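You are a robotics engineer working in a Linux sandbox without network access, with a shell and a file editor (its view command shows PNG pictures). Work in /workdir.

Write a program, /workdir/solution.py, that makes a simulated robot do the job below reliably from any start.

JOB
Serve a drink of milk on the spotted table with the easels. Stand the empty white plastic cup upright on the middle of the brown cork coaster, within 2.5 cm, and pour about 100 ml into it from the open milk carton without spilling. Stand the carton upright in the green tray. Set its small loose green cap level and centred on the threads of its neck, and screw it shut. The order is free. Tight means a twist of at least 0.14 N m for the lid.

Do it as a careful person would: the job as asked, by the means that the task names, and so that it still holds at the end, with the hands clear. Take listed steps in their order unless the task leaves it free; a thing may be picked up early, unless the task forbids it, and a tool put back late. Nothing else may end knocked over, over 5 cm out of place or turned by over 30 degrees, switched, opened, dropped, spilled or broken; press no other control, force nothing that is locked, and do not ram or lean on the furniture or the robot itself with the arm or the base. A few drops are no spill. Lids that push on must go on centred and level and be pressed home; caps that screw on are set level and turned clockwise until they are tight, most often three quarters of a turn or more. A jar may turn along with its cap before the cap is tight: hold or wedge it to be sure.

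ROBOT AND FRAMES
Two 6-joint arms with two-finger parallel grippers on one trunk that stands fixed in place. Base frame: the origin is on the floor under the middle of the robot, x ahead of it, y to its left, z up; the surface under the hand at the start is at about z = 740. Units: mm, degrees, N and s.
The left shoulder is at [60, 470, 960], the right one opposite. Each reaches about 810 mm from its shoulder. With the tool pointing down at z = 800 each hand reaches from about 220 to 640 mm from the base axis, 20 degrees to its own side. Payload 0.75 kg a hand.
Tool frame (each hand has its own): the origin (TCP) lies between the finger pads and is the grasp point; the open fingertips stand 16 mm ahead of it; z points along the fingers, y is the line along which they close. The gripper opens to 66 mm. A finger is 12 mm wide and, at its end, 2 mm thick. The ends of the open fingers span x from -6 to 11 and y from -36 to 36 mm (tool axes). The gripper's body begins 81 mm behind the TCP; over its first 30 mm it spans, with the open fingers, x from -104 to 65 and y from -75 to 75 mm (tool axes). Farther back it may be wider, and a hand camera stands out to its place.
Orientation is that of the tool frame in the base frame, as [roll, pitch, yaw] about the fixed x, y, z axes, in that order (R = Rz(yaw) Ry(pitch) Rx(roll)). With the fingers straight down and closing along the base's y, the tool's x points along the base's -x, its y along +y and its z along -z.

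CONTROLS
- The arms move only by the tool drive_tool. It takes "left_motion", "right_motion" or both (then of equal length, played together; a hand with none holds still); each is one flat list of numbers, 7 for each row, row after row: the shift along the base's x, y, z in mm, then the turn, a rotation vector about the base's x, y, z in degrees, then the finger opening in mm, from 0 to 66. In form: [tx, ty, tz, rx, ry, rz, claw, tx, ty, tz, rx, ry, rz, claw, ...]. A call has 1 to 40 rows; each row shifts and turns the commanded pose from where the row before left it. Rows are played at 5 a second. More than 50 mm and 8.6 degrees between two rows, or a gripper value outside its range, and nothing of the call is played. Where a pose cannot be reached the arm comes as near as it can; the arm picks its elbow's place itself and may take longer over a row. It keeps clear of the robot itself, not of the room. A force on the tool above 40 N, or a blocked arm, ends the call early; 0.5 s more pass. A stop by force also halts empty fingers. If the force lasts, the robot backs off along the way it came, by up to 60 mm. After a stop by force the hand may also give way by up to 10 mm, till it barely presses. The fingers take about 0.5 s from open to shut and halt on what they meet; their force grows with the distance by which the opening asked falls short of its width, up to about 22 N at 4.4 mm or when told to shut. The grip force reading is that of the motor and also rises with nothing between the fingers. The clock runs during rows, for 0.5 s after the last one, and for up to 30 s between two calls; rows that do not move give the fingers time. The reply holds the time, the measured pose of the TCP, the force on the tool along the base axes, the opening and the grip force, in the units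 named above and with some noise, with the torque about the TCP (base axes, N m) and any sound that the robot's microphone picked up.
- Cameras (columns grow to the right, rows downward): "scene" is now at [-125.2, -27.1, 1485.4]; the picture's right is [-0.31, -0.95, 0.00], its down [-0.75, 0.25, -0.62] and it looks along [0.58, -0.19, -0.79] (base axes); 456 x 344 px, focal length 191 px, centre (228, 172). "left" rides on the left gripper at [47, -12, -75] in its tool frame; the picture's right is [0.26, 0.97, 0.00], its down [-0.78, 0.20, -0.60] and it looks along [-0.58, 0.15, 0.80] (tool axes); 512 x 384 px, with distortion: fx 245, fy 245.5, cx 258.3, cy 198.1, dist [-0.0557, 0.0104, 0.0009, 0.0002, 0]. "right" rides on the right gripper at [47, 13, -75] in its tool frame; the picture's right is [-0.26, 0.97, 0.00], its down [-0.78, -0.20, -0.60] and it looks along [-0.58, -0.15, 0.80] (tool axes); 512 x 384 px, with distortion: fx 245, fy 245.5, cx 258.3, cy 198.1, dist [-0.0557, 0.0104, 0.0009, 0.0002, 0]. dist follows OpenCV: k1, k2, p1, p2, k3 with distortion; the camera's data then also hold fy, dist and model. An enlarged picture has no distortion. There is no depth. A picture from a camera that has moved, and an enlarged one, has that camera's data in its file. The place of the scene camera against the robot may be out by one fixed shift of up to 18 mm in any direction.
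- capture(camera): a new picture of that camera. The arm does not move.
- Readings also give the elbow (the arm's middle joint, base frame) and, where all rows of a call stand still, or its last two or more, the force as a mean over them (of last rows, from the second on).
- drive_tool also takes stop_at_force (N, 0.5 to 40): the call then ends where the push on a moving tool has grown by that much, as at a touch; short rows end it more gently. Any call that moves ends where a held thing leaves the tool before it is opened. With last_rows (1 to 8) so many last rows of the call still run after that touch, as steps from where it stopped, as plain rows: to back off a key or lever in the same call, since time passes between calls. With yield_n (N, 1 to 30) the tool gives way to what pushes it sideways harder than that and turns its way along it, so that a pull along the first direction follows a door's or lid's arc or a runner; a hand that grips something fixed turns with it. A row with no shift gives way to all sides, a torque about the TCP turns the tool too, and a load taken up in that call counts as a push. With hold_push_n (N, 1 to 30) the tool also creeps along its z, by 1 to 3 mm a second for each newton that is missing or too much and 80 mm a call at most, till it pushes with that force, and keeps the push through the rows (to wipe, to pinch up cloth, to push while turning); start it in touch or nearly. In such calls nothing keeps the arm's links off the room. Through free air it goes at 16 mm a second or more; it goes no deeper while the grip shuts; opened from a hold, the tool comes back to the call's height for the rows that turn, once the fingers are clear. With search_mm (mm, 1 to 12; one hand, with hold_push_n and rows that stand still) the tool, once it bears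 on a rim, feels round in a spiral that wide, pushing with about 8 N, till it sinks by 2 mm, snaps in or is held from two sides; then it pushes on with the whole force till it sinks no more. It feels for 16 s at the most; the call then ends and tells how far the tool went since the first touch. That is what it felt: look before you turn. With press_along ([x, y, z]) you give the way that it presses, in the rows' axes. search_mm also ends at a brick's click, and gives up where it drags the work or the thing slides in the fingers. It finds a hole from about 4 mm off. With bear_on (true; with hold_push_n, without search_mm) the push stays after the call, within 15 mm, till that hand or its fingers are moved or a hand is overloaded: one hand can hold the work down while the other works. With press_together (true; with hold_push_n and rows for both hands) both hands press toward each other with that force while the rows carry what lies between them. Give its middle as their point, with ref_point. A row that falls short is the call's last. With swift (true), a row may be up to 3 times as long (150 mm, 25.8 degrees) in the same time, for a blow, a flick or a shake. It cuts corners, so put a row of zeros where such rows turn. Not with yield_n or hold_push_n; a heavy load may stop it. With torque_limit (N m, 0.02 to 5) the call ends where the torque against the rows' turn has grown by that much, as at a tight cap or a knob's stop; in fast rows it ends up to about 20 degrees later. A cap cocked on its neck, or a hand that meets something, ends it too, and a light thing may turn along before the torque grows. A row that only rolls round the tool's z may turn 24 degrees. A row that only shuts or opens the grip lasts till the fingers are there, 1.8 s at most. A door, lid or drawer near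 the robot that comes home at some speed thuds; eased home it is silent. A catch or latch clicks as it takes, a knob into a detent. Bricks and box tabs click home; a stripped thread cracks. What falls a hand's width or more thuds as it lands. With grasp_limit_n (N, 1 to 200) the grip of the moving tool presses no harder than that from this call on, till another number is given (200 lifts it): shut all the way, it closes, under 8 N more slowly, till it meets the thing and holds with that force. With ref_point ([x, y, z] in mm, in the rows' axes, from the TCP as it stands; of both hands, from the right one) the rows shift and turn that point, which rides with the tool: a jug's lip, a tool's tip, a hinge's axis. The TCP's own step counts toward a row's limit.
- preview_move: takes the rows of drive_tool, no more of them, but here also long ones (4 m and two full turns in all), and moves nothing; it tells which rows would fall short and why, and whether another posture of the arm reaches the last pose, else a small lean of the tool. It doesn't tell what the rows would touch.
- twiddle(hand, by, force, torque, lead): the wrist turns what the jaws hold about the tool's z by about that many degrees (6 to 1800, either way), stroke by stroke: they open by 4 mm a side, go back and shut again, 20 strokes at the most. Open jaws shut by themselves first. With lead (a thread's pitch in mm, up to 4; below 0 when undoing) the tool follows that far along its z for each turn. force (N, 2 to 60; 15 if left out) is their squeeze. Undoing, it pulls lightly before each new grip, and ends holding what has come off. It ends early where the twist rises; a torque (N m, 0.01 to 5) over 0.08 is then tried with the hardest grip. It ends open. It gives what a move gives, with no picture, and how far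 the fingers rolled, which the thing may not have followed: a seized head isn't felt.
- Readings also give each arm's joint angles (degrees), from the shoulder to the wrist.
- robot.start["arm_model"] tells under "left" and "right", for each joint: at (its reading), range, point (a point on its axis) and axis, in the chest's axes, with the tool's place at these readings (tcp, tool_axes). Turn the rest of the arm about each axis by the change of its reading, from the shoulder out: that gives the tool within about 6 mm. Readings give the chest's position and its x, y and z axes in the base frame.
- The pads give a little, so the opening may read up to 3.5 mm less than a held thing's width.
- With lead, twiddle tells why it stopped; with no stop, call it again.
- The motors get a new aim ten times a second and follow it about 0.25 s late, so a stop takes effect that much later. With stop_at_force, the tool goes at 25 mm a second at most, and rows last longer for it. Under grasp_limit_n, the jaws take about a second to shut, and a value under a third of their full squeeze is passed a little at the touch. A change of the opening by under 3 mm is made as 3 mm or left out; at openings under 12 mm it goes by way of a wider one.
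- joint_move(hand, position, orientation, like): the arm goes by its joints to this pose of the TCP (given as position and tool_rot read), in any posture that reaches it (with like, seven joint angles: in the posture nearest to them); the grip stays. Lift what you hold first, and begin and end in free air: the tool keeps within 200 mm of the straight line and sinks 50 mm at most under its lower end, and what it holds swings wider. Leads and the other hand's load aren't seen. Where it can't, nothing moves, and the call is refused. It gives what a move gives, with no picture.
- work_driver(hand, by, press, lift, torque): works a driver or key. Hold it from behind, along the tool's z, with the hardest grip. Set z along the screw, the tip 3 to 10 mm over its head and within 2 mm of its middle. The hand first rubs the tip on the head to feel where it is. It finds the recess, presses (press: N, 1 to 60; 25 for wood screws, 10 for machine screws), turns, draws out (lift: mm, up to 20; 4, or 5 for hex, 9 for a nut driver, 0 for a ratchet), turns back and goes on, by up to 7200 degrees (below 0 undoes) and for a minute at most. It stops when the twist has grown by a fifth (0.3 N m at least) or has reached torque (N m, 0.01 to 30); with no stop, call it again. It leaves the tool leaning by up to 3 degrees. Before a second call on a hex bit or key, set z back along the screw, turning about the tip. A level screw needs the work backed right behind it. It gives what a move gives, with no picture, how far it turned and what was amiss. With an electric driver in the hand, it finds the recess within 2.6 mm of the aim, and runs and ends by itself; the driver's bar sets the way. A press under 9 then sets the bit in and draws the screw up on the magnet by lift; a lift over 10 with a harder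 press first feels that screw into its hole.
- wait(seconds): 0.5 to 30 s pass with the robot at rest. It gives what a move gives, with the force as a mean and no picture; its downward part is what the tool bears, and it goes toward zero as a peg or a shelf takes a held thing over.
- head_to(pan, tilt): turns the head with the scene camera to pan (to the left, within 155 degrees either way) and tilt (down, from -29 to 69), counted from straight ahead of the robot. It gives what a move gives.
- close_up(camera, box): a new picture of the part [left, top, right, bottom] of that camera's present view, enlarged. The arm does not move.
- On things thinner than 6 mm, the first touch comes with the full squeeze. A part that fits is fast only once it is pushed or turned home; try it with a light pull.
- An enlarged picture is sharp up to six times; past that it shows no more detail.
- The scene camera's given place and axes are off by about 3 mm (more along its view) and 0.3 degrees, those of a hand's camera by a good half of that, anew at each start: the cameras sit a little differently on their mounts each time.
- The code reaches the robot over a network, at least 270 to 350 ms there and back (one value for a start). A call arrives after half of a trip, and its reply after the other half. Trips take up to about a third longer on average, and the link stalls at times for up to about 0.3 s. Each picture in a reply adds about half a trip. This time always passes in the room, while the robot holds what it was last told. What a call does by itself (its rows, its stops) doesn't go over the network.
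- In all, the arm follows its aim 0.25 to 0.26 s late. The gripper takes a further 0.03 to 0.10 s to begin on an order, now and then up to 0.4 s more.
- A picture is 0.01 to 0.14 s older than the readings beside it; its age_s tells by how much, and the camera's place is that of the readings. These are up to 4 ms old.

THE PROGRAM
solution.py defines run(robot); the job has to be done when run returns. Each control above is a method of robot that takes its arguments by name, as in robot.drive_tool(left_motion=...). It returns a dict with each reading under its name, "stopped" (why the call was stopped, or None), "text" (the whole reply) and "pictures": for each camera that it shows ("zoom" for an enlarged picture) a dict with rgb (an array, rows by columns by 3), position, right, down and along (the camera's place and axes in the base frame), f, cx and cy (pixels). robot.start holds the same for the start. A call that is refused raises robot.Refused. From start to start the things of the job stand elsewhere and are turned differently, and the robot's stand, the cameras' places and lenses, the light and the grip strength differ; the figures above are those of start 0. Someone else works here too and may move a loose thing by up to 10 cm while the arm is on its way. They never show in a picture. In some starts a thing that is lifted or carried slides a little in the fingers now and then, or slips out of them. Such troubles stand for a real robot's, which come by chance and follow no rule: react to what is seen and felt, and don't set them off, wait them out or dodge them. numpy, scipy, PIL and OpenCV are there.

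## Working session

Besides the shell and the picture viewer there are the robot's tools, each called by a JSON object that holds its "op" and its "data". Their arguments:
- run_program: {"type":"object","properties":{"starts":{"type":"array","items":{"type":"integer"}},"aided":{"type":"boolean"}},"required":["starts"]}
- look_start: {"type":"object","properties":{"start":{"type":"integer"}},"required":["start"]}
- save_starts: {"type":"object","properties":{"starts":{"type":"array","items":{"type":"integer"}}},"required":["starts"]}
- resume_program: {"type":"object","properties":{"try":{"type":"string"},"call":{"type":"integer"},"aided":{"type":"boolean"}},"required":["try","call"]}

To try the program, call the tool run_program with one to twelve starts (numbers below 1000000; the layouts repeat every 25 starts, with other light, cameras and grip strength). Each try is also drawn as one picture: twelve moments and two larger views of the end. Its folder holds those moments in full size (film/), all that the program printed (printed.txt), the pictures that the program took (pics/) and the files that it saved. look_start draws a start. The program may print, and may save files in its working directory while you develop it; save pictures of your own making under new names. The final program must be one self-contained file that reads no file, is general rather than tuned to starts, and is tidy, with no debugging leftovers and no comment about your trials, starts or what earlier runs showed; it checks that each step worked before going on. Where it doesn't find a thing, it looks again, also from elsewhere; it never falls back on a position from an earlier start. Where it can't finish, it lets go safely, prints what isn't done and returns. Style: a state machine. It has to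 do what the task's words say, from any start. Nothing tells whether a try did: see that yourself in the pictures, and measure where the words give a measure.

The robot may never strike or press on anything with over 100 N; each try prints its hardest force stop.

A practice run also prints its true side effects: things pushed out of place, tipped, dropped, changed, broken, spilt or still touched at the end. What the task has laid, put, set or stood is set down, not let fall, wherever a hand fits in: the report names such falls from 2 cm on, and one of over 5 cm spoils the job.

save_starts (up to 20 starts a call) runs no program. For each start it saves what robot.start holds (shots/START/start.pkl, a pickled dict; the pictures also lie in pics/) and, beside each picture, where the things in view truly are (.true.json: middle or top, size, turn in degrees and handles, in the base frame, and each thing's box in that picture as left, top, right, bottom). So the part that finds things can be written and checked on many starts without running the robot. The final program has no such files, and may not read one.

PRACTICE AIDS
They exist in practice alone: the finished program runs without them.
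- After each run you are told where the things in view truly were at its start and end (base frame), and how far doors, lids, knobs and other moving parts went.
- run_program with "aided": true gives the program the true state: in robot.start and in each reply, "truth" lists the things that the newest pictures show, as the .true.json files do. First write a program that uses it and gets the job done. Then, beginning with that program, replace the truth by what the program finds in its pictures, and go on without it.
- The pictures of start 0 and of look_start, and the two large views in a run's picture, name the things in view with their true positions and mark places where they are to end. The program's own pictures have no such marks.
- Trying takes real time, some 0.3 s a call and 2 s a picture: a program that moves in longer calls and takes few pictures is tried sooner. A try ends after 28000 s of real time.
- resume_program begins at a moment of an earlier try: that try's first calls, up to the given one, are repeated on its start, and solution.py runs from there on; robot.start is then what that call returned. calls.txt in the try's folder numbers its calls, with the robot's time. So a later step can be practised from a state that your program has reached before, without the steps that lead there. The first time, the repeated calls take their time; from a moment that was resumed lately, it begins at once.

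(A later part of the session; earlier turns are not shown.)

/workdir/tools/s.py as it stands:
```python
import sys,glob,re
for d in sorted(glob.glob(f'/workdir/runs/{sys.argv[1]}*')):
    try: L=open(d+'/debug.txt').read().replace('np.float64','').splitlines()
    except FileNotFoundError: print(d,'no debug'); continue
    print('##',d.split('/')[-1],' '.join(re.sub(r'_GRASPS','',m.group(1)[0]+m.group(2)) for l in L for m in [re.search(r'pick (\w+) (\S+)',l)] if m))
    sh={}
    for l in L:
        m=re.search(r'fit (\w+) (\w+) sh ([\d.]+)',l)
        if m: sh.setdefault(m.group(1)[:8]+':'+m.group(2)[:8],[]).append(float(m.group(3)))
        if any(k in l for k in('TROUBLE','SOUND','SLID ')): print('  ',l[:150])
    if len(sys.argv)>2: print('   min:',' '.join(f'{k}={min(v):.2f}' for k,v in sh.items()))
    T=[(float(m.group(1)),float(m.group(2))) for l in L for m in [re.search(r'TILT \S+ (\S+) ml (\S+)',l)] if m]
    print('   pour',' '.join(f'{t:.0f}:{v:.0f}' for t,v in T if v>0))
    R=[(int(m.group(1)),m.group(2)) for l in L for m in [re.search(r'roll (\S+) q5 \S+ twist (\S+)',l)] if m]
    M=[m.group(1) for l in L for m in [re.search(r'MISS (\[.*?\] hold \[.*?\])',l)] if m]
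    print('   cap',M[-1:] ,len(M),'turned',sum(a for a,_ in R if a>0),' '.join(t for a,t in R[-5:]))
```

{"op": "run_program", "data": {"starts": [1001,1004,1006,1009,1010,1011,1012,1013,1015,1017,1020,1022]}}

```text
start 1001: the program ran to its end; ended at 461 s after 268 calls; force stops 0; side effects: none; picture: runs/050_start1001/film.png
truly, at the start (base frame, mm): plastic cup middle [508.0, -62.0, 782.0], turned -14.0 degrees; cork coaster back middle [399.0, -140.0, 742.0], turned -123.0 degrees; long life milk carton middle [326.0, -18.0, 842.0], turned -125.0 degrees; finished tray top [390.0, 140.0, 744.0], turned -90.0 degrees; coloured pencil middle [328.0, -249.0, 744.0], turned -160.0 degrees; pencil sketch middle [455.0, -125.0, 740.0], its own corners [[446.0, 56.0, 740.0], [281.0, -73.0, 740.0], [464.0, -307.0, 741.0], [629.0, -178.0, 740.0]], 100% lying open; finished work tray middle [390.0, 140.0, 752.0], turned -90.0 degrees; lid middle [350.0, 270.0, 745.0], turned 180.0 degrees; near table easel board middle [623.0, 278.0, 909.0], turned to 56.2 degrees (shut 20.0, open 80.0); flower painting middle [590.0, 328.0, 885.0], turned -90.0 degrees; far table easel board middle [593.0, -472.0, 909.0], turned to 56.2 degrees (shut 20.0, open 80.0); blank canvas middle [603.0, -482.0, 952.0], turned -90.0 degrees
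truly, at the end (base frame, mm): plastic cup middle [405.0, -137.0, 786.0], turned -10.0 degrees; cork coaster back middle [399.0, -139.0, 742.0], turned -124.0 degrees; long life milk carton middle [392.0, 135.0, 845.0], turned -105.0 degrees; lid middle [392.0, 135.0, 945.0], turned -117.0 degrees; pencil sketch middle [415.0, -585.0, 740.0], its own corners [[515.0, -485.0, 740.0], [305.0, -496.0, 740.0], [315.0, -685.0, 740.0], [525.0, -675.0, 740.0]], 100% lying open; blank canvas middle [603.0, -482.0, 952.0], turned -90.0 degrees; far table easel board middle [593.0, -472.0, 909.0], turned to 56.2 degrees (shut 20.0, open 80.0); flower painting middle [590.0, 328.0, 885.0], turned -90.0 degrees
truly, parts that move: near table easel board turns from 20 (shut) to 80 (open) degrees: 56.2 at the start, 56.2 to 56.2 on the way, 56.2 at the end; far table easel board turns from 20 (shut) to 80 (open) degrees: 56.2 at the start, 56.2 to 56.2 on the way, 56.2 at the end
pour h180 s60 m24
Done: 98 ml served, carton shut and in the tray.
calls 268 t 457.9 cpu 52

start 1004: the program ran to its end; ended at 518 s after 306 calls; force stops 0; side effects: none; picture: runs/050_start1004/film.png
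truly, at the start (base frame, mm): plastic cup middle [526.0, -126.0, 782.0], turned -43.0 degrees; cork coaster back middle [415.0, -107.0, 742.0], turned -88.0 degrees; long life milk carton middle [384.0, 17.0, 842.0], turned 65.0 degrees; finished tray top [390.0, 190.0, 744.0], turned -90.0 degrees; finished work tray middle [390.0, 190.0, 752.0], turned -90.0 degrees; lid middle [350.0, 320.0, 745.0], turned 180.0 degrees; coloured pencil middle [328.0, -199.0, 744.0], turned -160.0 degrees; near table easel board middle [623.0, 328.0, 909.0], turned to 56.2 degrees (shut 20.0, open 80.0); flower painting middle [590.0, 378.0, 885.0], turned -90.0 degrees; pencil sketch middle [455.0, -75.0, 740.0], its own corners [[446.0, 106.0, 740.0], [281.0, -23.0, 740.0], [464.0, -257.0, 741.0], [629.0, -128.0, 740.0]], 100% lying open
truly, at the end (base frame, mm): plastic cup middle [417.0, -108.0, 786.0], turned -49.0 degrees; cork coaster back middle [416.0, -107.0, 742.0], turned -88.0 degrees; long life milk carton middle [358.0, 175.0, 845.0], turned 74.0 degrees; lid middle [358.0, 175.0, 945.0], turned -142.0 degrees; pencil sketch middle [415.0, -535.0, 740.0], its own corners [[515.0, -435.0, 740.0], [305.0, -446.0, 740.0], [315.0, -635.0, 740.0], [525.0, -625.0, 740.0]], 100% lying open; blank canvas middle [603.0, -432.0, 952.0], turned -90.0 degrees; far table easel board middle [593.0, -422.0, 909.0], turned to 56.2 degrees (shut 20.0, open 80.0); flower painting middle [590.0, 378.0, 885.0], turned -90.0 degrees; finished work tray middle [390.0, 190.0, 752.0], turned -90.0 degrees; paint palette middle [400.0, -800.0, 745.0], turned -168.0 degrees; near table easel board middle [623.0, 328.0, 909.0], turned to 56.2 degrees (shut 20.0, open 80.0)
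truly, parts that move: near table easel board turns from 20 (shut) to 80 (open) degrees: 56.2 at the start, 56.2 to 56.2 on the way, 56.2 at the end; far table easel board turns from 20 (shut) to 80 (open) degrees: 56.2 at the start, 56.2 to 56.2 on the way, 56.2 at the end; near table easel stay turns from -45 (shut) to 60 (open) degrees: 0.2 at the start, 0.2 to 0.2 on the way, 0.2 at the end
pour h100 s75 m13
Done: 97 ml served, carton shut and in the tray.
calls 306 t 515.3 cpu 63

start 1006: the program ran to its end; ended at 504 s after 301 calls; force stops 0; side effects: none; picture: runs/050_start1006/film.png
truly, at the start (base frame, mm): plastic cup middle [469.0, -230.0, 782.0], turned -109.0 degrees; cork coaster back middle [360.0, -270.0, 742.0], turned 180.0 degrees; long life milk carton middle [272.0, -140.0, 842.0], turned 117.0 degrees; finished tray top [340.0, 40.0, 744.0], turned -90.0 degrees; finished work tray middle [340.0, 40.0, 752.0], turned -90.0 degrees; lid middle [300.0, 170.0, 745.0], turned -180.0 degrees; near table easel board middle [573.0, 178.0, 909.0], turned to 56.2 degrees (shut 20.0, open 80.0); flower painting middle [539.0, 228.0, 885.0], turned -90.0 degrees; pencil sketch middle [405.0, -225.0, 740.0], its own corners [[396.0, -43.0, 740.0], [231.0, -173.0, 740.0], [414.0, -407.0, 741.0], [579.0, -277.0, 740.0]], 100% lying open; coloured pencil middle [278.0, -349.0, 744.0], turned -160.0 degrees
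truly, at the end (base frame, mm): plastic cup middle [357.0, -272.0, 786.0], turned -117.0 degrees; cork coaster back middle [358.0, -271.0, 742.0], turned 180.0 degrees; long life milk carton middle [328.0, 30.0, 845.0], turned 74.0 degrees; blank canvas middle [553.0, -582.0, 952.0], turned -90.0 degrees; far table easel board middle [543.0, -572.0, 909.0], turned to 56.2 degrees (shut 20.0, open 80.0); pencil sketch middle [365.0, -685.0, 740.0], its own corners [[465.0, -585.0, 740.0], [255.0, -596.0, 740.0], [265.0, -785.0, 740.0], [475.0, -774.0, 740.0]], 100% lying open; lid middle [328.0, 30.0, 945.0], turned -152.0 degrees; flower painting middle [539.0, 228.0, 885.0], turned -90.0 degrees; coloured pencil middle [279.0, -349.0, 744.0], turned -161.0 degrees; near table easel board middle [573.0, 178.0, 909.0], turned to 56.2 degrees (shut 20.0, open 80.0)
truly, parts that move: near table easel board turns from 20 (shut) to 80 (open) degrees: 56.2 at the start, 56.2 to 56.2 on the way, 56.2 at the end; far table easel board turns from 20 (shut) to 80 (open) degrees: 56.2 at the start, 56.2 to 56.2 on the way, 56.2 at the end; far table easel stay turns from -45 (shut) to 60 (open) degrees: 0.2 at the start, 0.2 to 0.2 on the way, 0.2 at the end; near table easel stay turns from -45 (shut) to 60 (open) degrees: 0.2 at the start, 0.2 to 0.2 on the way, 0.2 at the end
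pour h80 s75 m19
Done: 101 ml served, carton shut and in the tray.
calls 301 t 500.8 cpu 50

start 1009: the program ran to its end; ended at 511 s after 296 calls; force stops 0; side effects: none; picture: runs/050_start1009/film.png
truly, at the start (base frame, mm): plastic cup middle [598.0, -145.0, 782.0], turned -172.0 degrees; cork coaster back middle [446.0, -158.0, 742.0], turned 1.0 degrees; long life milk carton middle [355.0, -45.0, 842.0], turned -123.0 degrees; finished tray top [440.0, 140.0, 744.0], turned -90.0 degrees; finished work tray middle [440.0, 140.0, 752.0], turned -90.0 degrees; lid middle [400.0, 270.0, 745.0], turned 180.0 degrees; paint palette middle [450.0, -850.0, 745.0], turned -168.0 degrees; pencil sketch middle [465.0, -585.0, 740.0], its own corners [[565.0, -485.0, 740.0], [355.0, -496.0, 740.0], [365.0, -686.0, 740.0], [575.0, -675.0, 740.0]], 100% lying open; near table easel board middle [673.0, 278.0, 909.0], turned to 56.2 degrees (shut 20.0, open 80.0); flower painting middle [640.0, 328.0, 885.0], turned -90.0 degrees; pencil sketch middle [505.0, -125.0, 740.0], its own corners [[496.0, 56.0, 740.0], [331.0, -73.0, 740.0], [514.0, -307.0, 741.0], [679.0, -178.0, 740.0]], 100% lying open; blank canvas middle [653.0, -482.0, 952.0], turned -90.0 degrees; far table easel board middle [643.0, -472.0, 909.0], turned to 56.2 degrees (shut 20.0, open 80.0)
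truly, at the end (base frame, mm): plastic cup middle [448.0, -155.0, 786.0], turned -132.0 degrees; cork coaster back middle [446.0, -157.0, 742.0], turned 1.0 degrees; long life milk carton middle [409.0, 129.0, 845.0], turned -105.0 degrees; lid middle [409.0, 129.0, 945.0], turned -153.0 degrees; pencil sketch middle [465.0, -585.0, 740.0], its own corners [[565.0, -485.0, 740.0], [355.0, -496.0, 740.0], [365.0, -686.0, 740.0], [575.0, -675.0, 740.0]], 100% lying open; blank canvas middle [653.0, -482.0, 952.0], turned -90.0 degrees; far table easel board middle [643.0, -472.0, 909.0], turned to 56.2 degrees (shut 20.0, open 80.0)
truly, parts that move: near table easel board turns from 20 (shut) to 80 (open) degrees: 56.2 at the start, 56.2 to 56.2 on the way, 56.2 at the end; far table easel board turns from 20 (shut) to 80 (open) degrees: 56.2 at the start, 56.2 to 56.2 on the way, 56.2 at the end; far table easel stay turns from -45 (shut) to 60 (open) degrees: 0.2 at the start, 0.2 to 0.2 on the way, 0.2 at the end
pour h90 s90 m25
Done: 94 ml served, carton shut and in the tray.
calls 296 t 508.0 cpu 52

start 1010: the program ran to its end; ended at 1269 s after 750 calls; force stops 0; side effects: water cup tipped; spilled 182 ml or g; cork back was pushed out of place; something was spilt; picture: runs/050_start1010/film.png
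truly, at the start (base frame, mm): plastic cup middle [537.0, -93.0, 782.0], turned -178.0 degrees; cork coaster back middle [388.0, -150.0, 742.0], turned 1.0 degrees; long life milk carton middle [323.0, -31.0, 842.0], turned -81.0 degrees; finished tray top [340.0, 140.0, 744.0], turned -90.0 degrees; pencil sketch middle [405.0, -125.0, 740.0], its own corners [[396.0, 56.0, 740.0], [231.0, -73.0, 740.0], [414.0, -307.0, 741.0], [579.0, -178.0, 740.0]], 100% lying open; coloured pencil middle [278.0, -249.0, 744.0], turned -160.0 degrees; finished work tray middle [340.0, 140.0, 752.0], turned -90.0 degrees; lid middle [300.0, 270.0, 745.0], turned 180.0 degrees; near table easel board middle [573.0, 278.0, 909.0], turned to 56.2 degrees (shut 20.0, open 80.0); flower painting middle [540.0, 328.0, 885.0], turned -90.0 degrees; far table easel board middle [543.0, -472.0, 909.0], turned to 56.2 degrees (shut 20.0, open 80.0); blank canvas middle [553.0, -482.0, 952.0], turned -90.0 degrees
truly, at the end (base frame, mm): plastic cup middle [311.0, -109.0, 768.0], turned -46.0 degrees; cork coaster back middle [341.0, -201.0, 746.0], turned 38.0 degrees; long life milk carton middle [353.0, 129.0, 845.0], turned -91.0 degrees; finished tray top [340.0, 139.0, 744.0], turned -90.0 degrees; lid middle [353.0, 129.0, 945.0], turned -124.0 degrees; blank canvas middle [553.0, -482.0, 952.0], turned -90.0 degrees; far table easel board middle [543.0, -472.0, 909.0], turned to 56.2 degrees (shut 20.0, open 80.0); pencil sketch middle [365.0, -585.0, 740.0], its own corners [[465.0, -485.0, 740.0], [255.0, -496.0, 740.0], [265.0, -685.0, 740.0], [475.0, -675.0, 740.0]], 100% lying open; flower painting middle [540.0, 328.0, 885.0], turned -90.0 degrees; near table easel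 board middle [573.0, 278.0, 909.0], turned to 56.2 degrees (shut 20.0, open 80.0); finished work tray middle [340.0, 139.0, 752.0], turned -90.0 degrees
truly, parts that move: near table easel board turns from 20 (shut) to 80 (open) degrees: 56.2 at the start, 56.2 to 56.2 on the way, 56.2 at the end; far table easel board turns from 20 (shut) to 80 (open) degrees: 56.2 at the start, 56.2 to 56.2 on the way, 56.2 at the end; near table easel stay turns from -45 (shut) to 60 (open) degrees: 0.2 at the start, 0.2 to 0.2 on the way, 0.2 at the end
pour: the cup has left its place
pour: the cup has left its place
pour h240 s-90 m12
survey: the cup can't be found
survey: the cup can't be found
survey: the cup can't be found
survey: the cup can't be found
survey: the cup can't be found
Not done: the cup is not on the coaster; the cup holds only 66 ml
calls 750 t 1268.7 cpu 148

start 1011: the program ran to its end; ended at 509 s after 302 calls; force stops 0; side effects: none; picture: runs/050_start1011/film.png
truly, at the start (base frame, mm): plastic cup middle [542.0, -144.0, 782.0], turned 52.0 degrees; cork coaster back middle [410.0, -270.0, 742.0], turned 180.0 degrees; long life milk carton middle [303.0, -174.0, 842.0], turned 8.0 degrees; finished tray top [390.0, 40.0, 744.0], turned -90.0 degrees; finished work tray middle [390.0, 40.0, 752.0], turned -90.0 degrees; lid middle [350.0, 170.0, 745.0], turned -180.0 degrees; flower painting middle [589.0, 228.0, 885.0], turned -90.0 degrees; near table easel board middle [623.0, 178.0, 909.0], turned to 56.2 degrees (shut 20.0, open 80.0); coloured pencil middle [328.0, -349.0, 744.0], turned -160.0 degrees; pencil sketch middle [455.0, -225.0, 740.0], its own corners [[446.0, -43.0, 740.0], [281.0, -173.0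, 740.0], [464.0, -407.0, 741.0], [629.0, -277.0, 740.0]], 100% lying open
truly, at the end (base frame, mm): plastic cup middle [406.0, -264.0, 786.0], turned 60.0 degrees; cork coaster back middle [408.0, -272.0, 742.0], turned -178.0 degrees; long life milk carton middle [358.0, 61.0, 845.0], turned -105.0 degrees; blank canvas middle [604.0, -582.0, 952.0], turned -90.0 degrees; far table easel board middle [593.0, -572.0, 909.0], turned to 56.2 degrees (shut 20.0, open 80.0); lid middle [358.0, 61.0, 945.0], turned -142.0 degrees; coloured pencil middle [329.0, -349.0, 744.0], turned -161.0 degrees; pencil sketch middle [415.0, -685.0, 740.0], its own corners [[515.0, -585.0, 740.0], [305.0, -596.0, 740.0], [315.0, -785.0, 740.0], [525.0, -774.0, 740.0]], 100% lying open
truly, parts that move: near table easel board turns from 20 (shut) to 80 (open) degrees: 56.2 at the start, 56.2 to 56.2 on the way, 56.2 at the end; far table easel board turns from 20 (shut) to 80 (open) degrees: 56.2 at the start, 56.2 to 56.2 on the way, 56.2 at the end; near table easel stay turns from -45 (shut) to 60 (open) degrees: 0.2 at the start, 0.2 to 0.2 on the way, 0.2 at the end; far table easel stay turns from -45 (shut) to 60 (open) degrees: 0.2 at the start, 0.2 to 0.2 on the way, 0.2 at the end
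pour h90 s75 m25
Done: 95 ml served, carton shut and in the tray.
calls 302 t 505.7 cpu 44

start 1012: the program ran to its end; ended at 530 s after 305 calls; force stops 0; side effects: none; picture: runs/050_start1012/film.png
truly, at the start (base frame, mm): plastic cup middle [596.0, -101.0, 782.0], turned -69.0 degrees; cork coaster back middle [428.0, -88.0, 742.0], turned -8.0 degrees; long life milk carton middle [508.0, 23.0, 842.0], turned -98.0 degrees; finished tray top [440.0, 190.0, 744.0], turned -90.0 degrees; finished work tray middle [440.0, 190.0, 752.0], turned -90.0 degrees; coloured pencil middle [378.0, -199.0, 744.0], turned -160.0 degrees; lid middle [400.0, 320.0, 745.0], turned -180.0 degrees; pencil sketch middle [505.0, -75.0, 740.0], its own corners [[496.0, 107.0, 740.0], [331.0, -23.0, 740.0], [514.0, -257.0, 741.0], [679.0, -127.0, 740.0]], 100% lying open; near table easel board middle [673.0, 328.0, 909.0], turned to 56.2 degrees (shut 20.0, open 80.0); flower painting middle [639.0, 378.0, 885.0], turned -90.0 degrees
truly, at the end (base frame, mm): plastic cup middle [428.0, -91.0, 786.0], turned -29.0 degrees; cork coaster back middle [426.0, -88.0, 742.0], turned -9.0 degrees; long life milk carton middle [412.0, 183.0, 845.0], turned -105.0 degrees; lid middle [412.0, 183.0, 945.0], turned -153.0 degrees; pencil sketch middle [465.0, -535.0, 740.0], its own corners [[565.0, -435.0, 740.0], [355.0, -446.0, 740.0], [365.0, -635.0, 740.0], [575.0, -624.0, 740.0]], 100% lying open; blank canvas middle [653.0, -432.0, 952.0], turned -90.0 degrees; far table easel board middle [643.0, -422.0, 909.0], turned to 56.2 degrees (shut 20.0, open 80.0); finished work tray middle [440.0, 190.0, 752.0], turned -90.0 degrees; flower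 painting middle [639.0, 378.0, 885.0], turned -90.0 degrees
truly, parts that move: near table easel board turns from 20 (shut) to 80 (open) degrees: 56.2 at the start, 56.2 to 56.2 on the way, 56.2 at the end; far table easel board turns from 20 (shut) to 80 (open) degrees: 56.2 at the start, 56.2 to 56.2 on the way, 56.2 at the end; far table easel stay turns from -45 (shut) to 60 (open) degrees: 0.2 at the start, 0.2 to 0.2 on the way, 0.2 at the end
pour h100 s90 m23
Done: 105 ml served, carton shut and in the tray.
calls 305 t 527.2 cpu 78

start 1013: the program ran to its end; ended at 666 s after 370 calls; force stops 0; side effects: none; picture: runs/050_start1013/film.png
truly, at the start (base frame, mm): plastic cup middle [573.0, -285.0, 782.0], turned 32.0 degrees; cork coaster back middle [316.0, -196.0, 742.0], turned 25.0 degrees; long life milk carton middle [487.0, -122.0, 842.0], turned 107.0 degrees; finished tray top [340.0, 40.0, 744.0], turned -90.0 degrees; finished work tray middle [340.0, 40.0, 752.0], turned -90.0 degrees; lid middle [300.0, 170.0, 745.0], turned 180.0 degrees; near table easel board middle [573.0, 178.0, 909.0], turned to 56.2 degrees (shut 20.0, open 80.0); flower painting middle [540.0, 228.0, 885.0], turned -90.0 degrees; coloured pencil middle [278.0, -349.0, 744.0], turned -160.0 degrees; pencil sketch middle [405.0, -225.0, 740.0], its own corners [[396.0, -44.0, 740.0], [231.0, -173.0, 740.0], [414.0, -407.0, 741.0], [579.0, -278.0, 740.0]], 100% lying open
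truly, at the end (base frame, mm): plastic cup middle [315.0, -199.0, 786.0], turned 27.0 degrees; cork coaster back middle [314.0, -196.0, 742.0], turned 28.0 degrees; long life milk carton middle [345.0, 47.0, 845.0], turned 75.0 degrees; blank canvas middle [553.0, -582.0, 952.0], turned -90.0 degrees; far table easel board middle [543.0, -572.0, 909.0], turned to 56.2 degrees (shut 20.0, open 80.0); pencil sketch middle [365.0, -685.0, 740.0], its own corners [[465.0, -585.0, 740.0], [255.0, -596.0, 740.0], [265.0, -785.0, 740.0], [474.0, -775.0, 740.0]], 100% lying open; coloured pencil middle [278.0, -349.0, 744.0], turned -160.0 degrees; lid middle [345.0, 47.0, 945.0], turned 164.0 degrees; flower painting middle [540.0, 228.0, 885.0], turned -90.0 degrees; near table easel board middle [573.0, 178.0, 909.0], turned to 56.2 degrees (shut 20.0, open 80.0)
truly, parts that move: near table easel board turns from 20 (shut) to 80 (open) degrees: 56.2 at the start, 56.2 to 56.2 on the way, 56.2 at the end; far table easel board turns from 20 (shut) to 80 (open) degrees: 56.2 at the start, 56.2 to 56.2 on the way, 56.2 at the end; far table easel stay turns from -45 (shut) to 60 (open) degrees: 0.2 at the start, 0.2 to 0.2 on the way, 0.2 at the end; near table easel stay turns from -45 (shut) to 60 (open) degrees: 0.2 at the start, 0.2 to 0.2 on the way, 0.2 at the end
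pour h190 s90 m24
set_carton: the carton finds nothing to stand on
Done: 98 ml served, carton shut and in the tray.
calls 370 t 662.4 cpu 75

start 1015: the program ran to its end; ended at 812 s after 361 calls; force stops 0; side effects: none; picture: runs/050_start1015/film.png
truly, at the start (base frame, mm): plastic cup middle [620.0, -177.0, 782.0], turned 68.0 degrees; cork coaster back middle [515.0, -148.0, 742.0], turned 164.0 degrees; long life milk carton middle [574.0, -33.0, 842.0], turned 142.0 degrees; finished tray top [508.0, 149.0, 744.0], turned 88.0 degrees; lid middle [450.0, 270.0, 745.0], turned 180.0 degrees; finished work tray middle [508.0, 149.0, 752.0], turned 88.0 degrees; paint palette middle [500.0, -850.0, 745.0], turned -168.0 degrees; pencil sketch middle [515.0, -585.0, 740.0], its own corners [[615.0, -485.0, 740.0], [405.0, -496.0, 740.0], [415.0, -686.0, 740.0], [625.0, -675.0, 740.0]], 100% lying open; flower painting middle [690.0, 328.0, 885.0], turned -90.0 degrees; near table easel board middle [723.0, 278.0, 909.0], turned to 56.2 degrees (shut 20.0, open 80.0)
truly, at the end (base frame, mm): plastic cup middle [620.0, -177.0, 782.0], turned 68.0 degrees; cork coaster back middle [515.0, -148.0, 742.0], turned 164.0 degrees; long life milk carton middle [574.0, -33.0, 842.0], turned 142.0 degrees; finished tray top [508.0, 149.0, 744.0], turned 88.0 degrees; lid middle [450.0, 270.0, 745.0], turned 180.0 degrees; pencil sketch middle [515.0, -585.0, 740.0], its own corners [[615.0, -485.0, 740.0], [405.0, -496.0, 740.0], [415.0, -686.0, 740.0], [625.0, -675.0, 740.0]], 100% lying open
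truly, parts that move: near table easel board turns from 20 (shut) to 80 (open) degrees: 56.2 at the start, 56.2 to 56.2 on the way, 56.2 at the end; far table easel board turns from 20 (shut) to 80 (open) degrees: 56.2 at the start, 56.2 to 56.2 on the way, 56.2 at the end
begin: the cap can't be found
survey: the cap can't be found
survey: the cap can't be found
survey: the cap can't be found
store_carton: no way to move the carton
store_carton: no way to move the carton
survey: the cap can't be found
store_carton: no way to move the carton
store_carton: no way to move the carton
survey: the cap can't be found
Not done: the cup is not on the coaster; the cup holds only 0 ml; the carton is not in the tray; the cap is not screwed on
calls 361 t 811.8 cpu 141

start 1017: the program ran to its end; ended at 500 s after 292 calls; force stops 0; side effects: none; picture: runs/050_start1017/film.png
truly, at the start (base frame, mm): plastic cup middle [513.0, -115.0, 782.0], turned -111.0 degrees; cork coaster back middle [352.0, -135.0, 742.0], turned 42.0 degrees; long life milk carton middle [405.0, -24.0, 842.0], turned 11.0 degrees; finished tray top [340.0, 140.0, 744.0], turned -90.0 degrees; finished work tray middle [340.0, 140.0, 752.0], turned -90.0 degrees; near table easel board middle [573.0, 278.0, 909.0], turned to 56.2 degrees (shut 20.0, open 80.0); coloured pencil middle [278.0, -249.0, 744.0], turned -160.0 degrees; pencil sketch middle [405.0, -125.0, 740.0], its own corners [[396.0, 56.0, 740.0], [231.0, -73.0, 740.0], [414.0, -307.0, 741.0], [579.0, -178.0, 740.0]], 100% lying open; flower painting middle [540.0, 328.0, 885.0], turned -90.0 degrees; lid middle [300.0, 270.0, 745.0], turned 180.0 degrees; far table easel board middle [543.0, -472.0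, 909.0], turned to 56.2 degrees (shut 20.0, open 80.0); blank canvas middle [553.0, -482.0, 952.0], turned -90.0 degrees
truly, at the end (base frame, mm): plastic cup middle [357.0, -135.0, 786.0], turned -115.0 degrees; cork coaster back middle [354.0, -134.0, 742.0], turned 42.0 degrees; long life milk carton middle [347.0, 126.0, 845.0], turned 89.0 degrees; finished tray top [340.0, 140.0, 744.0], turned -90.0 degrees; lid middle [347.0, 126.0, 945.0], turned -126.0 degrees; blank canvas middle [553.0, -482.0, 952.0], turned -90.0 degrees; far table easel board middle [543.0, -472.0, 909.0], turned to 56.2 degrees (shut 20.0, open 80.0); pencil sketch middle [365.0, -585.0, 740.0], its own corners [[465.0, -485.0, 740.0], [255.0, -496.0, 740.0], [265.0, -685.0, 740.0], [475.0, -675.0, 740.0]], 100% lying open; flower painting middle [540.0, 328.0, 885.0], turned -90.0 degrees; near table easel board middle [573.0, 278.0, 909.0], turned to 56.2 degrees (shut 20.0, open 80.0); finished work tray middle [340.0, 140.0, 752.0], turned -90.0 degrees
truly, parts that move: near table easel board turns from 20 (shut) to 80 (open) degrees: 56.2 at the start, 56.2 to 56.2 on the way, 56.2 at the end; far table easel board turns from 20 (shut) to 80 (open) degrees: 56.2 at the start, 56.2 to 56.2 on the way, 56.2 at the end; near table easel stay turns from -45 (shut) to 60 (open) degrees: 0.2 at the start, 0.2 to 0.2 on the way, 0.2 at the end; far table easel stay turns from -45 (shut) to 60 (open) degrees: 0.2 at the start, 0.2 to 0.2 on the way, 0.2 at the end
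pour h100 s75 m13
Done: 97 ml served, carton shut and in the tray.
calls 292 t 497.1 cpu 64

start 1020: the program ran to its end; ended at 614 s after 338 calls; force stops 0; side effects: none; picture: runs/050_start1020/film.png
truly, at the start (base frame, mm): plastic cup middle [511.0, -161.0, 782.0], turned -5.0 degrees; cork coaster back middle [444.0, -270.0, 742.0], turned -176.0 degrees; long life milk carton middle [394.0, -112.0, 842.0], turned 140.0 degrees; finished tray top [340.0, 40.0, 744.0], turned -90.0 degrees; finished work tray middle [340.0, 40.0, 752.0], turned -90.0 degrees; lid middle [300.0, 170.0, 745.0], turned -180.0 degrees; near table easel board middle [573.0, 178.0, 909.0], turned to 56.2 degrees (shut 20.0, open 80.0); flower painting middle [539.0, 228.0, 885.0], turned -90.0 degrees; pencil sketch middle [405.0, -225.0, 740.0], its own corners [[396.0, -43.0, 740.0], [231.0, -173.0, 740.0], [414.0, -407.0, 741.0], [579.0, -277.0, 740.0]], 100% lying open; coloured pencil middle [278.0, -349.0, 744.0], turned -160.0 degrees
truly, at the end (base frame, mm): plastic cup middle [447.0, -269.0, 786.0], turned -2.0 degrees; cork coaster back middle [445.0, -270.0, 742.0], turned -176.0 degrees; long life milk carton middle [326.0, 24.0, 845.0], turned -105.0 degrees; blank canvas middle [553.0, -582.0, 952.0], turned -90.0 degrees; far table easel board middle [543.0, -572.0, 909.0], turned to 56.2 degrees (shut 20.0, open 80.0); pencil sketch middle [365.0, -685.0, 740.0], its own corners [[465.0, -585.0, 740.0], [255.0, -596.0, 740.0], [265.0, -785.0, 740.0], [475.0, -774.0, 740.0]], 100% lying open; flower painting middle [539.0, 228.0, 885.0], turned -90.0 degrees; coloured pencil middle [278.0, -349.0, 744.0], turned -160.0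 degrees; lid middle [326.0, 24.0, 945.0], turned -152.0 degrees; near table easel board middle [573.0, 178.0, 909.0], turned to 56.2 degrees (shut 20.0, open 80.0)
truly, parts that move: near table easel board turns from 20 (shut) to 80 (open) degrees: 56.2 at the start, 56.2 to 56.2 on the way, 56.2 at the end; far table easel board turns from 20 (shut) to 80 (open) degrees: 56.2 at the start, 56.2 to 56.2 on the way, 56.2 at the end; far table easel stay turns from -45 (shut) to 60 (open) degrees: 0.2 at the start, 0.2 to 0.2 on the way, 0.2 at the end; near table easel stay turns from -45 (shut) to 60 (open) degrees: 0.2 at the start, 0.2 to 0.2 on the way, 0.2 at the end
set_carton: stopped in row 13 (right hand): the held thing left the tool; the commanded pose is now the measured one
pour h70 s90 m11
Done: 101 ml served, carton shut and in the tray.
calls 338 t 611.6 cpu 113

start 1022: the program ran to its end; ended at 763 s after 441 calls; force stops 0; side effects: none; picture: runs/050_start1022/film.png
truly, at the start (base frame, mm): plastic cup middle [525.0, -258.0, 782.0], turned -86.0 degrees; cork coaster back middle [419.0, -217.0, 742.0], turned -13.0 degrees; long life milk carton middle [266.0, -157.0, 842.0], turned 117.0 degrees; finished tray top [340.0, 40.0, 744.0], turned -90.0 degrees; finished work tray middle [340.0, 40.0, 752.0], turned -90.0 degrees; lid middle [300.0, 170.0, 745.0], turned 180.0 degrees; near table easel board middle [573.0, 178.0, 909.0], turned to 56.2 degrees (shut 20.0, open 80.0); flower painting middle [540.0, 228.0, 885.0], turned -90.0 degrees; pencil sketch middle [405.0, -225.0, 740.0], its own corners [[396.0, -44.0, 740.0], [231.0, -173.0, 740.0], [414.0, -407.0, 741.0], [579.0, -278.0, 740.0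]], 100% lying open; coloured pencil middle [278.0, -349.0, 744.0], turned -160.0 degrees; blank canvas middle [553.0, -582.0, 952.0], turned -90.0 degrees
truly, at the end (base frame, mm): plastic cup middle [421.0, -215.0, 786.0], turned -94.0 degrees; cork coaster back middle [419.0, -217.0, 742.0], turned -13.0 degrees; long life milk carton middle [308.0, 30.0, 845.0], turned 75.0 degrees; blank canvas middle [553.0, -582.0, 952.0], turned -90.0 degrees; far table easel board middle [543.0, -572.0, 909.0], turned to 56.2 degrees (shut 20.0, open 80.0); pencil sketch middle [365.0, -685.0, 740.0], its own corners [[465.0, -585.0, 740.0], [255.0, -596.0, 740.0], [265.0, -785.0, 740.0], [474.0, -775.0, 740.0]], 100% lying open; coloured pencil middle [278.0, -349.0, 744.0], turned -160.0 degrees; lid middle [309.0, 29.0, 945.0], turned -153.0 degrees; flower painting middle [540.0, 228.0, 885.0], turned -90.0 degrees
truly, parts that move: near table easel board turns from 20 (shut) to 80 (open) degrees: 56.2 at the start, 56.2 to 56.2 on the way, 56.2 at the end; far table easel board turns from 20 (shut) to 80 (open) degrees: 56.2 at the start, 56.2 to 56.2 on the way, 56.2 at the end; far table easel stay turns from -45 (shut) to 60 (open) degrees: 0.2 at the start, 0.2 to 0.2 on the way, 0.2 at the end; near table easel stay turns from -45 (shut) to 60 (open) degrees: 0.2 at the start, 0.2 to 0.2 on the way, 0.2 at the end
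pour: the carton did not come up with the hand
pour: the carton did not come up with the hand
pour: the carton did not come up with the hand
pour h80 s75 m11
Done: 105 ml served, carton shut and in the tray.
calls 441 t 760.5 cpu 77
```

```bash
cd /workdir && python3 tools/s.py 050 | cut -c1-260
```

```text
## 050_start1001 rEMPTY_CUP[0] rSIDE[1] lCAP[0]
   [62 139]   LOAD carton slide 8.4 SLID tilt 1 [338.9 -15.4 941.7] None
   [65 148]   LOAD carton slide 8.4 SLID tilt 66 [ 524.4 -138.2  937.9] None
   [198 320]   LOAD carton slide 9.8 SLID tilt 64 [ 523.4 -132.4  931.7] None
   [201 328]   LOAD carton slide 19.3 SLID tilt 1 [405.5 133.6 947.4] None
   pour 95:32 95:47 95:56 95:59 95:60 96:67 97:68 97:93 98:98 84:98 86:98 90:98
   cap ['[-0.2  0.1  5.2] hold [-0.2  0.3 21.3]'] 3 turned 259 0.1 0.07 0.23 -0.02 0.25
## 050_start1004 lTOP[4] rEMPTY_CUP[1] rSIDE[0] lCAP[0]
   pour 96:23 97:26 98:34 98:51 99:58 99:80 100:88 100:99 85:94 88:97 92:97
   cap ['[0.1 0.5 5.1] hold [-1.  -0.2 15.9]'] 3 turned 259 -0.04 -0.02 0.07 0.24 0.26
## 050_start1006 rTOP[1] rEMPTY_CUP[4] rSIDE[0] lCAP[0]
   pour 96:34 96:46 96:52 97:61 96:68 97:74 98:81 98:90 99:99 85:99 87:101 90:101
   cap ['[-0.1  0.6  5.5] hold [-0.5  0.  17.5]'] 3 turned 271 0.06 -0.06 0.09 0.24 0.31
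## 050_start1009 rTOP[1] rEMPTY_CUP[0] rSIDE[0] lCAP[0]
   pour 96:46 96:75 96:82 96:88 82:88 85:85 88:86 96:97 82:94 85:94 88:93
   cap ['[-0.4  0.9  4.8] hold [-0.1  0.1 18.3]'] 3 turned 271 0.05 0.06 0.14 0.23 0.31
## 050_start1010 lTOP[0] rEMPTY_CUP[4] rSIDE[1] rSIDE[1] rSIDE[1] lCAP[0]
   [105 224]   LOAD carton slide 17.1 SLID tilt 65 [453.2 -52.8 913.5] None
   [109 236]   LOAD carton slide 17.1 SLID tilt 65 [452.9 -53.3 915.3] None
   [157 343]   LOAD carton slide 15.6 SLID tilt 65 [434.7 -47.9 912.9] None
   [161 348]   LOAD carton slide 15.6 SLID tilt 65 [434.4 -49.2 916.3] None
   [203 440]   LOAD carton slide 8.7 SLID tilt 0 [318.3   5.6 940.8] None
   [206 449]   LOAD carton slide 12.3 SLID tilt 65 [450.6 -57.5 915.1] None
   [297 547] !! TROUBLE the cup has left its place
   [310 564]   LOAD carton slide 12.3 SLID tilt 65 [446.6 -62.4 883.4] None
   [313 567]   LOAD carton slide 12.3 SLID tilt 67 [450.3 -60.7 887.6] None
   [386 644] !! TROUBLE the cup has left its place
   [399 661]   LOAD carton slide 12.3 SLID tilt 65 [448.5 -61.9 880.6] None
   [402 666]   LOAD carton slide 12.3 SLID tilt 66 [450.  -62.3 881.9] None
   [577 871]   LOAD cap slide 2.5 SLID tilt 1 [ 326.1  331.1 1022.5] None
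   [581 877]   LOAD carton slide 12.3 SLID tilt 65 [448.3 -64.3 917.7] None
   [593 904]   LOAD cap slide 2.5 SLID tilt 1 [ 326.3  331.1 1022.2] None
   [644 1002] !! TROUBLE the arm does not reach there
   [644 1002] !! TROUBLE the arm does not reach there
   [644 1002] !! TROUBLE the arm does not reach there
   [660 1053] !! TROUBLE the cup can't be found
   [666 1056] !! TROUBLE the arm does not reach there
   [666 1056] !! TROUBLE the arm does not reach there
   [666 1056] !! TROUBLE the arm does not reach there
   [682 1106] !! TROUBLE the cup can't be found
   [688 1109] !! TROUBLE the arm does not reach there
   [688 1109] !! TROUBLE the arm does not reach there
   [688 1109] !! TROUBLE the arm does not reach there
   [704 1159] !! TROUBLE the cup can't be found
   [710 1162] !! TROUBLE the arm does not reach there
   [710 1162] !! TROUBLE the arm does not reach there
   [710 1162] !! TROUBLE the arm does not reach there
   [726 1213] !! TROUBLE the cup can't be found
   [732 1215] !! TROUBLE the arm does not reach there
   [732 1215] !! TROUBLE the arm does not reach there
   [732 1215] !! TROUBLE the arm does not reach there
   [748 1266] !! TROUBLE the cup can't be found
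   pour 97:27 79:51 80:51 80:51 81:51 82:52 82:52 83:52 85:52 86:52 87:54 88:54 88:52 89:44 89:40 90:40 91:40 92:30 79:52 79:51 80:51 80:52 82:52 83:52 85:52 86:54 87:30 88:54 88:52 89:44 89:40 91:40 91:42 92:44 92:44 94:44 94:40 95:40 96:42 96:44 97:44 98:89 
   cap ['[-0.4 -0.   5.3] hold [ 0.3  0.2 18.2]'] 3 turned 266 0.06 -0.06 0.18 0.25 0.3
## 050_start1011 rTOP[0] rEMPTY_CUP[4] rSIDE[0] lCAP[0]
   [96 201]   LOAD carton slide 13.3 SLID tilt 0 [364.9  16.5 937.1] None
   [100 214]   LOAD carton slide 8.6 SLID tilt 65 [ 410.8 -378.6  935.3] None
   [244 388]   LOAD carton slide 8.6 SLID tilt 65 [ 414.5 -372.9  930.2] None
   [248 401]   LOAD carton slide 8.6 SLID tilt 1 [364.   50.7 947.9] None
   [258 419]   LOAD cap slide 2.6 SLID tilt 0 [362.   50.7 972.4] None
   pour 97:36 97:40 97:30 98:52 98:58 99:70 99:82 100:90 100:101 86:95 88:95 92:95
   cap ['[0.1 1.3 3.2] hold [ 1.4 -0.3 18.2]'] 3 turned 259 0.01 -0.03 0.11 0.22 0.23
## 050_start1012 lSIDE[2] rEMPTY_CUP[2] rSIDE[1] lCAP[0]
   [236 391]   LOAD cap slide 2.6 SLID tilt 0 [ 414.2  390.7 1019.9] None
   [252 426]   LOAD cap slide 2.6 SLID tilt 0 [ 413.2  391.4 1021. ] None
   pour 95:27 96:37 96:40 96:62 97:75 97:80 97:79 97:94 98:109 83:105 86:106 90:103
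   cap ['[-0.4  0.2  5.3] hold [ 0.1 -0.1 17.6]'] 3 turned 271 0.07 0.05 0.17 0.25 0.33
## 050_start1013 rTOP[6] rEMPTY_CUP[2] rSIDE[1] lCAP[0] rSIDE[1]
   [237 410]   LOAD cap slide 2.7 SLID tilt 1 [ 318.9  237.1 1021.2] None
   [241 416]   LOAD carton slide 15.6 SLID tilt 65 [ 416.6 -185.3  913.8] None
   [244 423]   LOAD carton slide 15.6 SLID tilt 1 [333.4  43.  957.5] None
   [249 437] !! TROUBLE the carton finds nothing to stand on
   [252 440]   LOAD cap slide 2.7 SLID tilt 0 [ 318.6  237.3 1020.3] None
   [254 443]   LOAD cap slide 5.3 SLID tilt 0 [ 318.2  234.5 1015.8] None
   [260 449]   LOAD cap slide 5.3 SLID tilt 0 [ 318.5  234.6 1016.3] None
   [262 452]   LOAD cap slide 5.3 SLID tilt 0 [ 319.   233.9 1021.1] None
   [266 459]   LOAD carton slide 15.6 SLID tilt 0 [337.3  42.1 945.3] None
   [269 462]   LOAD carton slide 15.6 SLID tilt 0 [333.4  41.8 945.4] None
   [307 539]   LOAD cap slide 5.3 SLID tilt 0 [ 318.9  234.3 1021.9] None
   [309 545]   LOAD cap slide 5.3 SLID tilt 0 [343.4  42.5 973.8] None
   pour 95:9 95:5 96:25 96:32 97:46 97:53 98:67 98:75 98:81 98:90 99:98 85:98 87:98 91:99
   cap ['[-0.1  0.1  5.5] hold [ 0.9  0.1 22.6]'] 3 turned 314 0.06 0.07 0.22 0.35 0.35
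## 050_start1015 
   [13 6] !! TROUBLE the arm does not reach there
   [13 6] !! TROUBLE the arm does not reach there
   [13 6] !! TROUBLE the arm does not reach there
   [20 42] !! TROUBLE the arm does not reach there
   [20 42] !! TROUBLE the arm does not reach there
   [20 42] !! TROUBLE the arm does not reach there
   [25 57] !! TROUBLE the arm does not reach there
   [25 57] !! TROUBLE the arm does not reach there
   [25 57] !! TROUBLE the arm does not reach there
   [30 72] !! TROUBLE the arm does not reach there
   [30 72] !! TROUBLE the arm does not reach there
   [30 72] !! TROUBLE the arm does not reach there
   [37 95] !! TROUBLE the cap can't be found
   [53 98] !! TROUBLE the arm does not reach there
   [53 98] !! TROUBLE the arm does not reach there
   [53 98] !! TROUBLE the arm does not reach there
   [58 125] !! TROUBLE the arm does not reach there
   [58 125] !! TROUBLE the arm does not reach there
   [58 125] !! TROUBLE the arm does not reach there
   [65 148] !! TROUBLE the cap can't be found
   [73 151] !! TROUBLE the arm does not reach there
   [73 151] !! TROUBLE the arm does not reach there
   [73 151] !! TROUBLE the arm does not reach there
   [80 179] !! TROUBLE the arm does not reach there
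   [80 179] !! TROUBLE the arm does not reach there
   [80 179] !! TROUBLE the arm does not reach there
   [93 195] !! TROUBLE the arm does not reach there
   [93 195] !! TROUBLE the arm does not reach there
   [93 195] !! TROUBLE the arm does not reach there
   [98 218] !! TROUBLE the arm does not reach there
   [98 218] !! TROUBLE the arm does not reach there
   [98 218] !! TROUBLE the arm does not reach there
   [105 241] !! TROUBLE the cap can't be found
   [113 244] !! TROUBLE the arm does not reach there
   [113 244] !! TROUBLE the arm does not reach there
   [113 244] !! TROUBLE the arm does not reach there
   [120 273] !! TROUBLE the arm does not reach there
   [120 273] !! TROUBLE the arm does not reach there
   [120 273] !! TROUBLE the arm does not reach there
   [133 289] !! TROUBLE the arm does not reach there
   [133 289] !! TROUBLE the arm does not reach there
   [133 289] !! TROUBLE the arm does not reach there
   [138 311] !! TROUBLE the arm does not reach there
   [138 311] !! TROUBLE the arm does not reach there
   [138 311] !! TROUBLE the arm does not reach there
   [145 334] !! TROUBLE the cap can't be found
   [161 337] !! TROUBLE the arm does not reach there
   [161 337] !! TROUBLE the arm does not reach there
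   [161 337] !! TROUBLE the arm does not reach there
   [166 364] !! TROUBLE the arm does not reach there
   [166 364] !! TROUBLE the arm does not reach there
   [166 364] !! TROUBLE the arm does not reach there
   [173 387] !! TROUBLE no way to move the carton
   [181 391] !! TROUBLE the arm does not reach there
   [181 391] !! TROUBLE the arm does not reach there
   [181 391] !! TROUBLE the arm does not reach there
   [188 420] !! TROUBLE the arm does not reach there
   [188 420] !! TROUBLE the arm does not reach there
   [188 420] !! TROUBLE the arm does not reach there
   [201 436] !! TROUBLE the arm does not reach there
   [201 436] !! TROUBLE the arm does not reach there
   [201 436] !! TROUBLE the arm does not reach there
   [206 458] !! TROUBLE the arm does not reach there
   [206 458] !! TROUBLE the arm does not reach there
   [206 458] !! TROUBLE the arm does not reach there
   [213 481] !! TROUBLE no way to move the carton
   [221 484] !! TROUBLE the arm does not reach there
   [221 484] !! TROUBLE the arm does not reach there
   [221 484] !! TROUBLE the arm does not reach there
   [228 512] !! TROUBLE the arm does not reach there
   [228 512] !! TROUBLE the arm does not reach there
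   [228 512] !! TROUBLE the arm does not reach there
   [241 528] !! TROUBLE the arm does not reach there
   [241 528] !! TROUBLE the arm does not reach there
   [241 528] !! TROUBLE the arm does not reach there
   [246 551] !! TROUBLE the arm does not reach there
   [246 551] !! TROUBLE the arm does not reach there
   [246 551] !! TROUBLE the arm does not reach there
   [253 574] !! TROUBLE the cap can't be found
   [261 577] !! TROUBLE the arm does not reach there
   [261 577] !! TROUBLE the arm does not reach there
   [261 577] !! TROUBLE the arm does not reach there
   [268 606] !! TROUBLE the arm does not reach there
   [268 606] !! TROUBLE the arm does not reach there
   [268 606] !! TROUBLE the arm does not reach there
   [279 616] !! TROUBLE the arm does not reach there
   [279 616] !! TROUBLE the arm does not reach there
   [279 616] !! TROUBLE the arm does not reach there
   [284 638] !! TROUBLE the arm does not reach there
   [284 638] !! TROUBLE the arm does not reach there
   [284 638] !! TROUBLE the arm does not reach there
   [291 662] !! TROUBLE no way to move the carton
   [307 665] !! TROUBLE the arm does not reach there
   [307 665] !! TROUBLE the arm does not reach there
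   [307 665] !! TROUBLE the arm does not reach there
   [312 692] !! TROUBLE the arm does not reach there
   [312 692] !! TROUBLE the arm does not reach there
   [312 692] !! TROUBLE the arm does not reach there
   [319 715] !! TROUBLE no way to move the carton
   [327 718] !! TROUBLE the arm does not reach there
   [327 718] !! TROUBLE the arm does not reach there
   [327 718] !! TROUBLE the arm does not reach there
   [334 746] !! TROUBLE the arm does not reach there
   [334 746] !! TROUBLE the arm does not reach there
   [334 746] !! TROUBLE the arm does not reach there
   [347 763] !! TROUBLE the arm does not reach there
   [347 763] !! TROUBLE the arm does not reach there
   [347 763] !! TROUBLE the arm does not reach there
   [352 785] !! TROUBLE the arm does not reach there
   [352 785] !! TROUBLE the arm does not reach there
   [352 785] !! TROUBLE the arm does not reach there
   [359 809] !! TROUBLE the cap can't be found
   pour 
   cap [] 0 turned 0 
## 050_start1017 rTOP[4] rEMPTY_CUP[4] rSIDE[1] lCAP[0]
   pour 96:26 97:18 97:30 98:38 98:54 98:61 99:76 99:74 100:98 85:97 88:95 92:97
   cap ['[0.2 0.9 3.2] hold [ 0.8 -0.3 15.8]'] 3 turned 271 0.04 0.15 -0.05 0.25 0.3
## 050_start1020 rTOP[1] rTOP[1] rEMPTY_CUP[0] rSIDE[0] lCAP[0]
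   [13 8] !! TROUBLE the arm does not reach there
   [31 90] !! TROUBLE stopped in row 13 (right hand): the held thing left the tool; the commanded pose is now the measured one
   pour 98:50 97:60 98:68 98:76 99:86 99:93 99:103 84:101 88:99 91:101
   cap ['[-0.3  0.6  4.8] hold [-0.1  0.  17.5]'] 3 turned 271 0.03 -0.01 0.16 0.28 0.31
## 050_start1022 rTOP[1] rEMPTY_CUP[4] rSIDE[0] rSIDE[0] rSIDE[0] rSIDE[0] lCAP[0]
   [97 196]   LOAD carton slide 70.2 SLID tilt 1 [328.8  16.2 881.5] None
   [102 209] !! TROUBLE the carton did not come up with the hand
   [130 268]   LOAD carton slide 27.4 SLID tilt 1 [330.6  16.4 920.6] None
   [135 282] !! TROUBLE the carton did not come up with the hand
   [166 343]   LOAD carton slide 41.8 SLID tilt 1 [334.5  19.2 907. ] None
   [171 357] !! TROUBLE the carton did not come up with the hand
   [378 641]   LOAD carton slide 11.3 SLID tilt 1 [311.4  15.5 946.4] None
   pour 96:64 102:110 88:106 91:105 94:98
   cap ['[-0.6  0.1  6.8] hold [-0.2  0.3 19.6]'] 3 turned 271 0.08 -0.03 0.15 0.27 0.31
```

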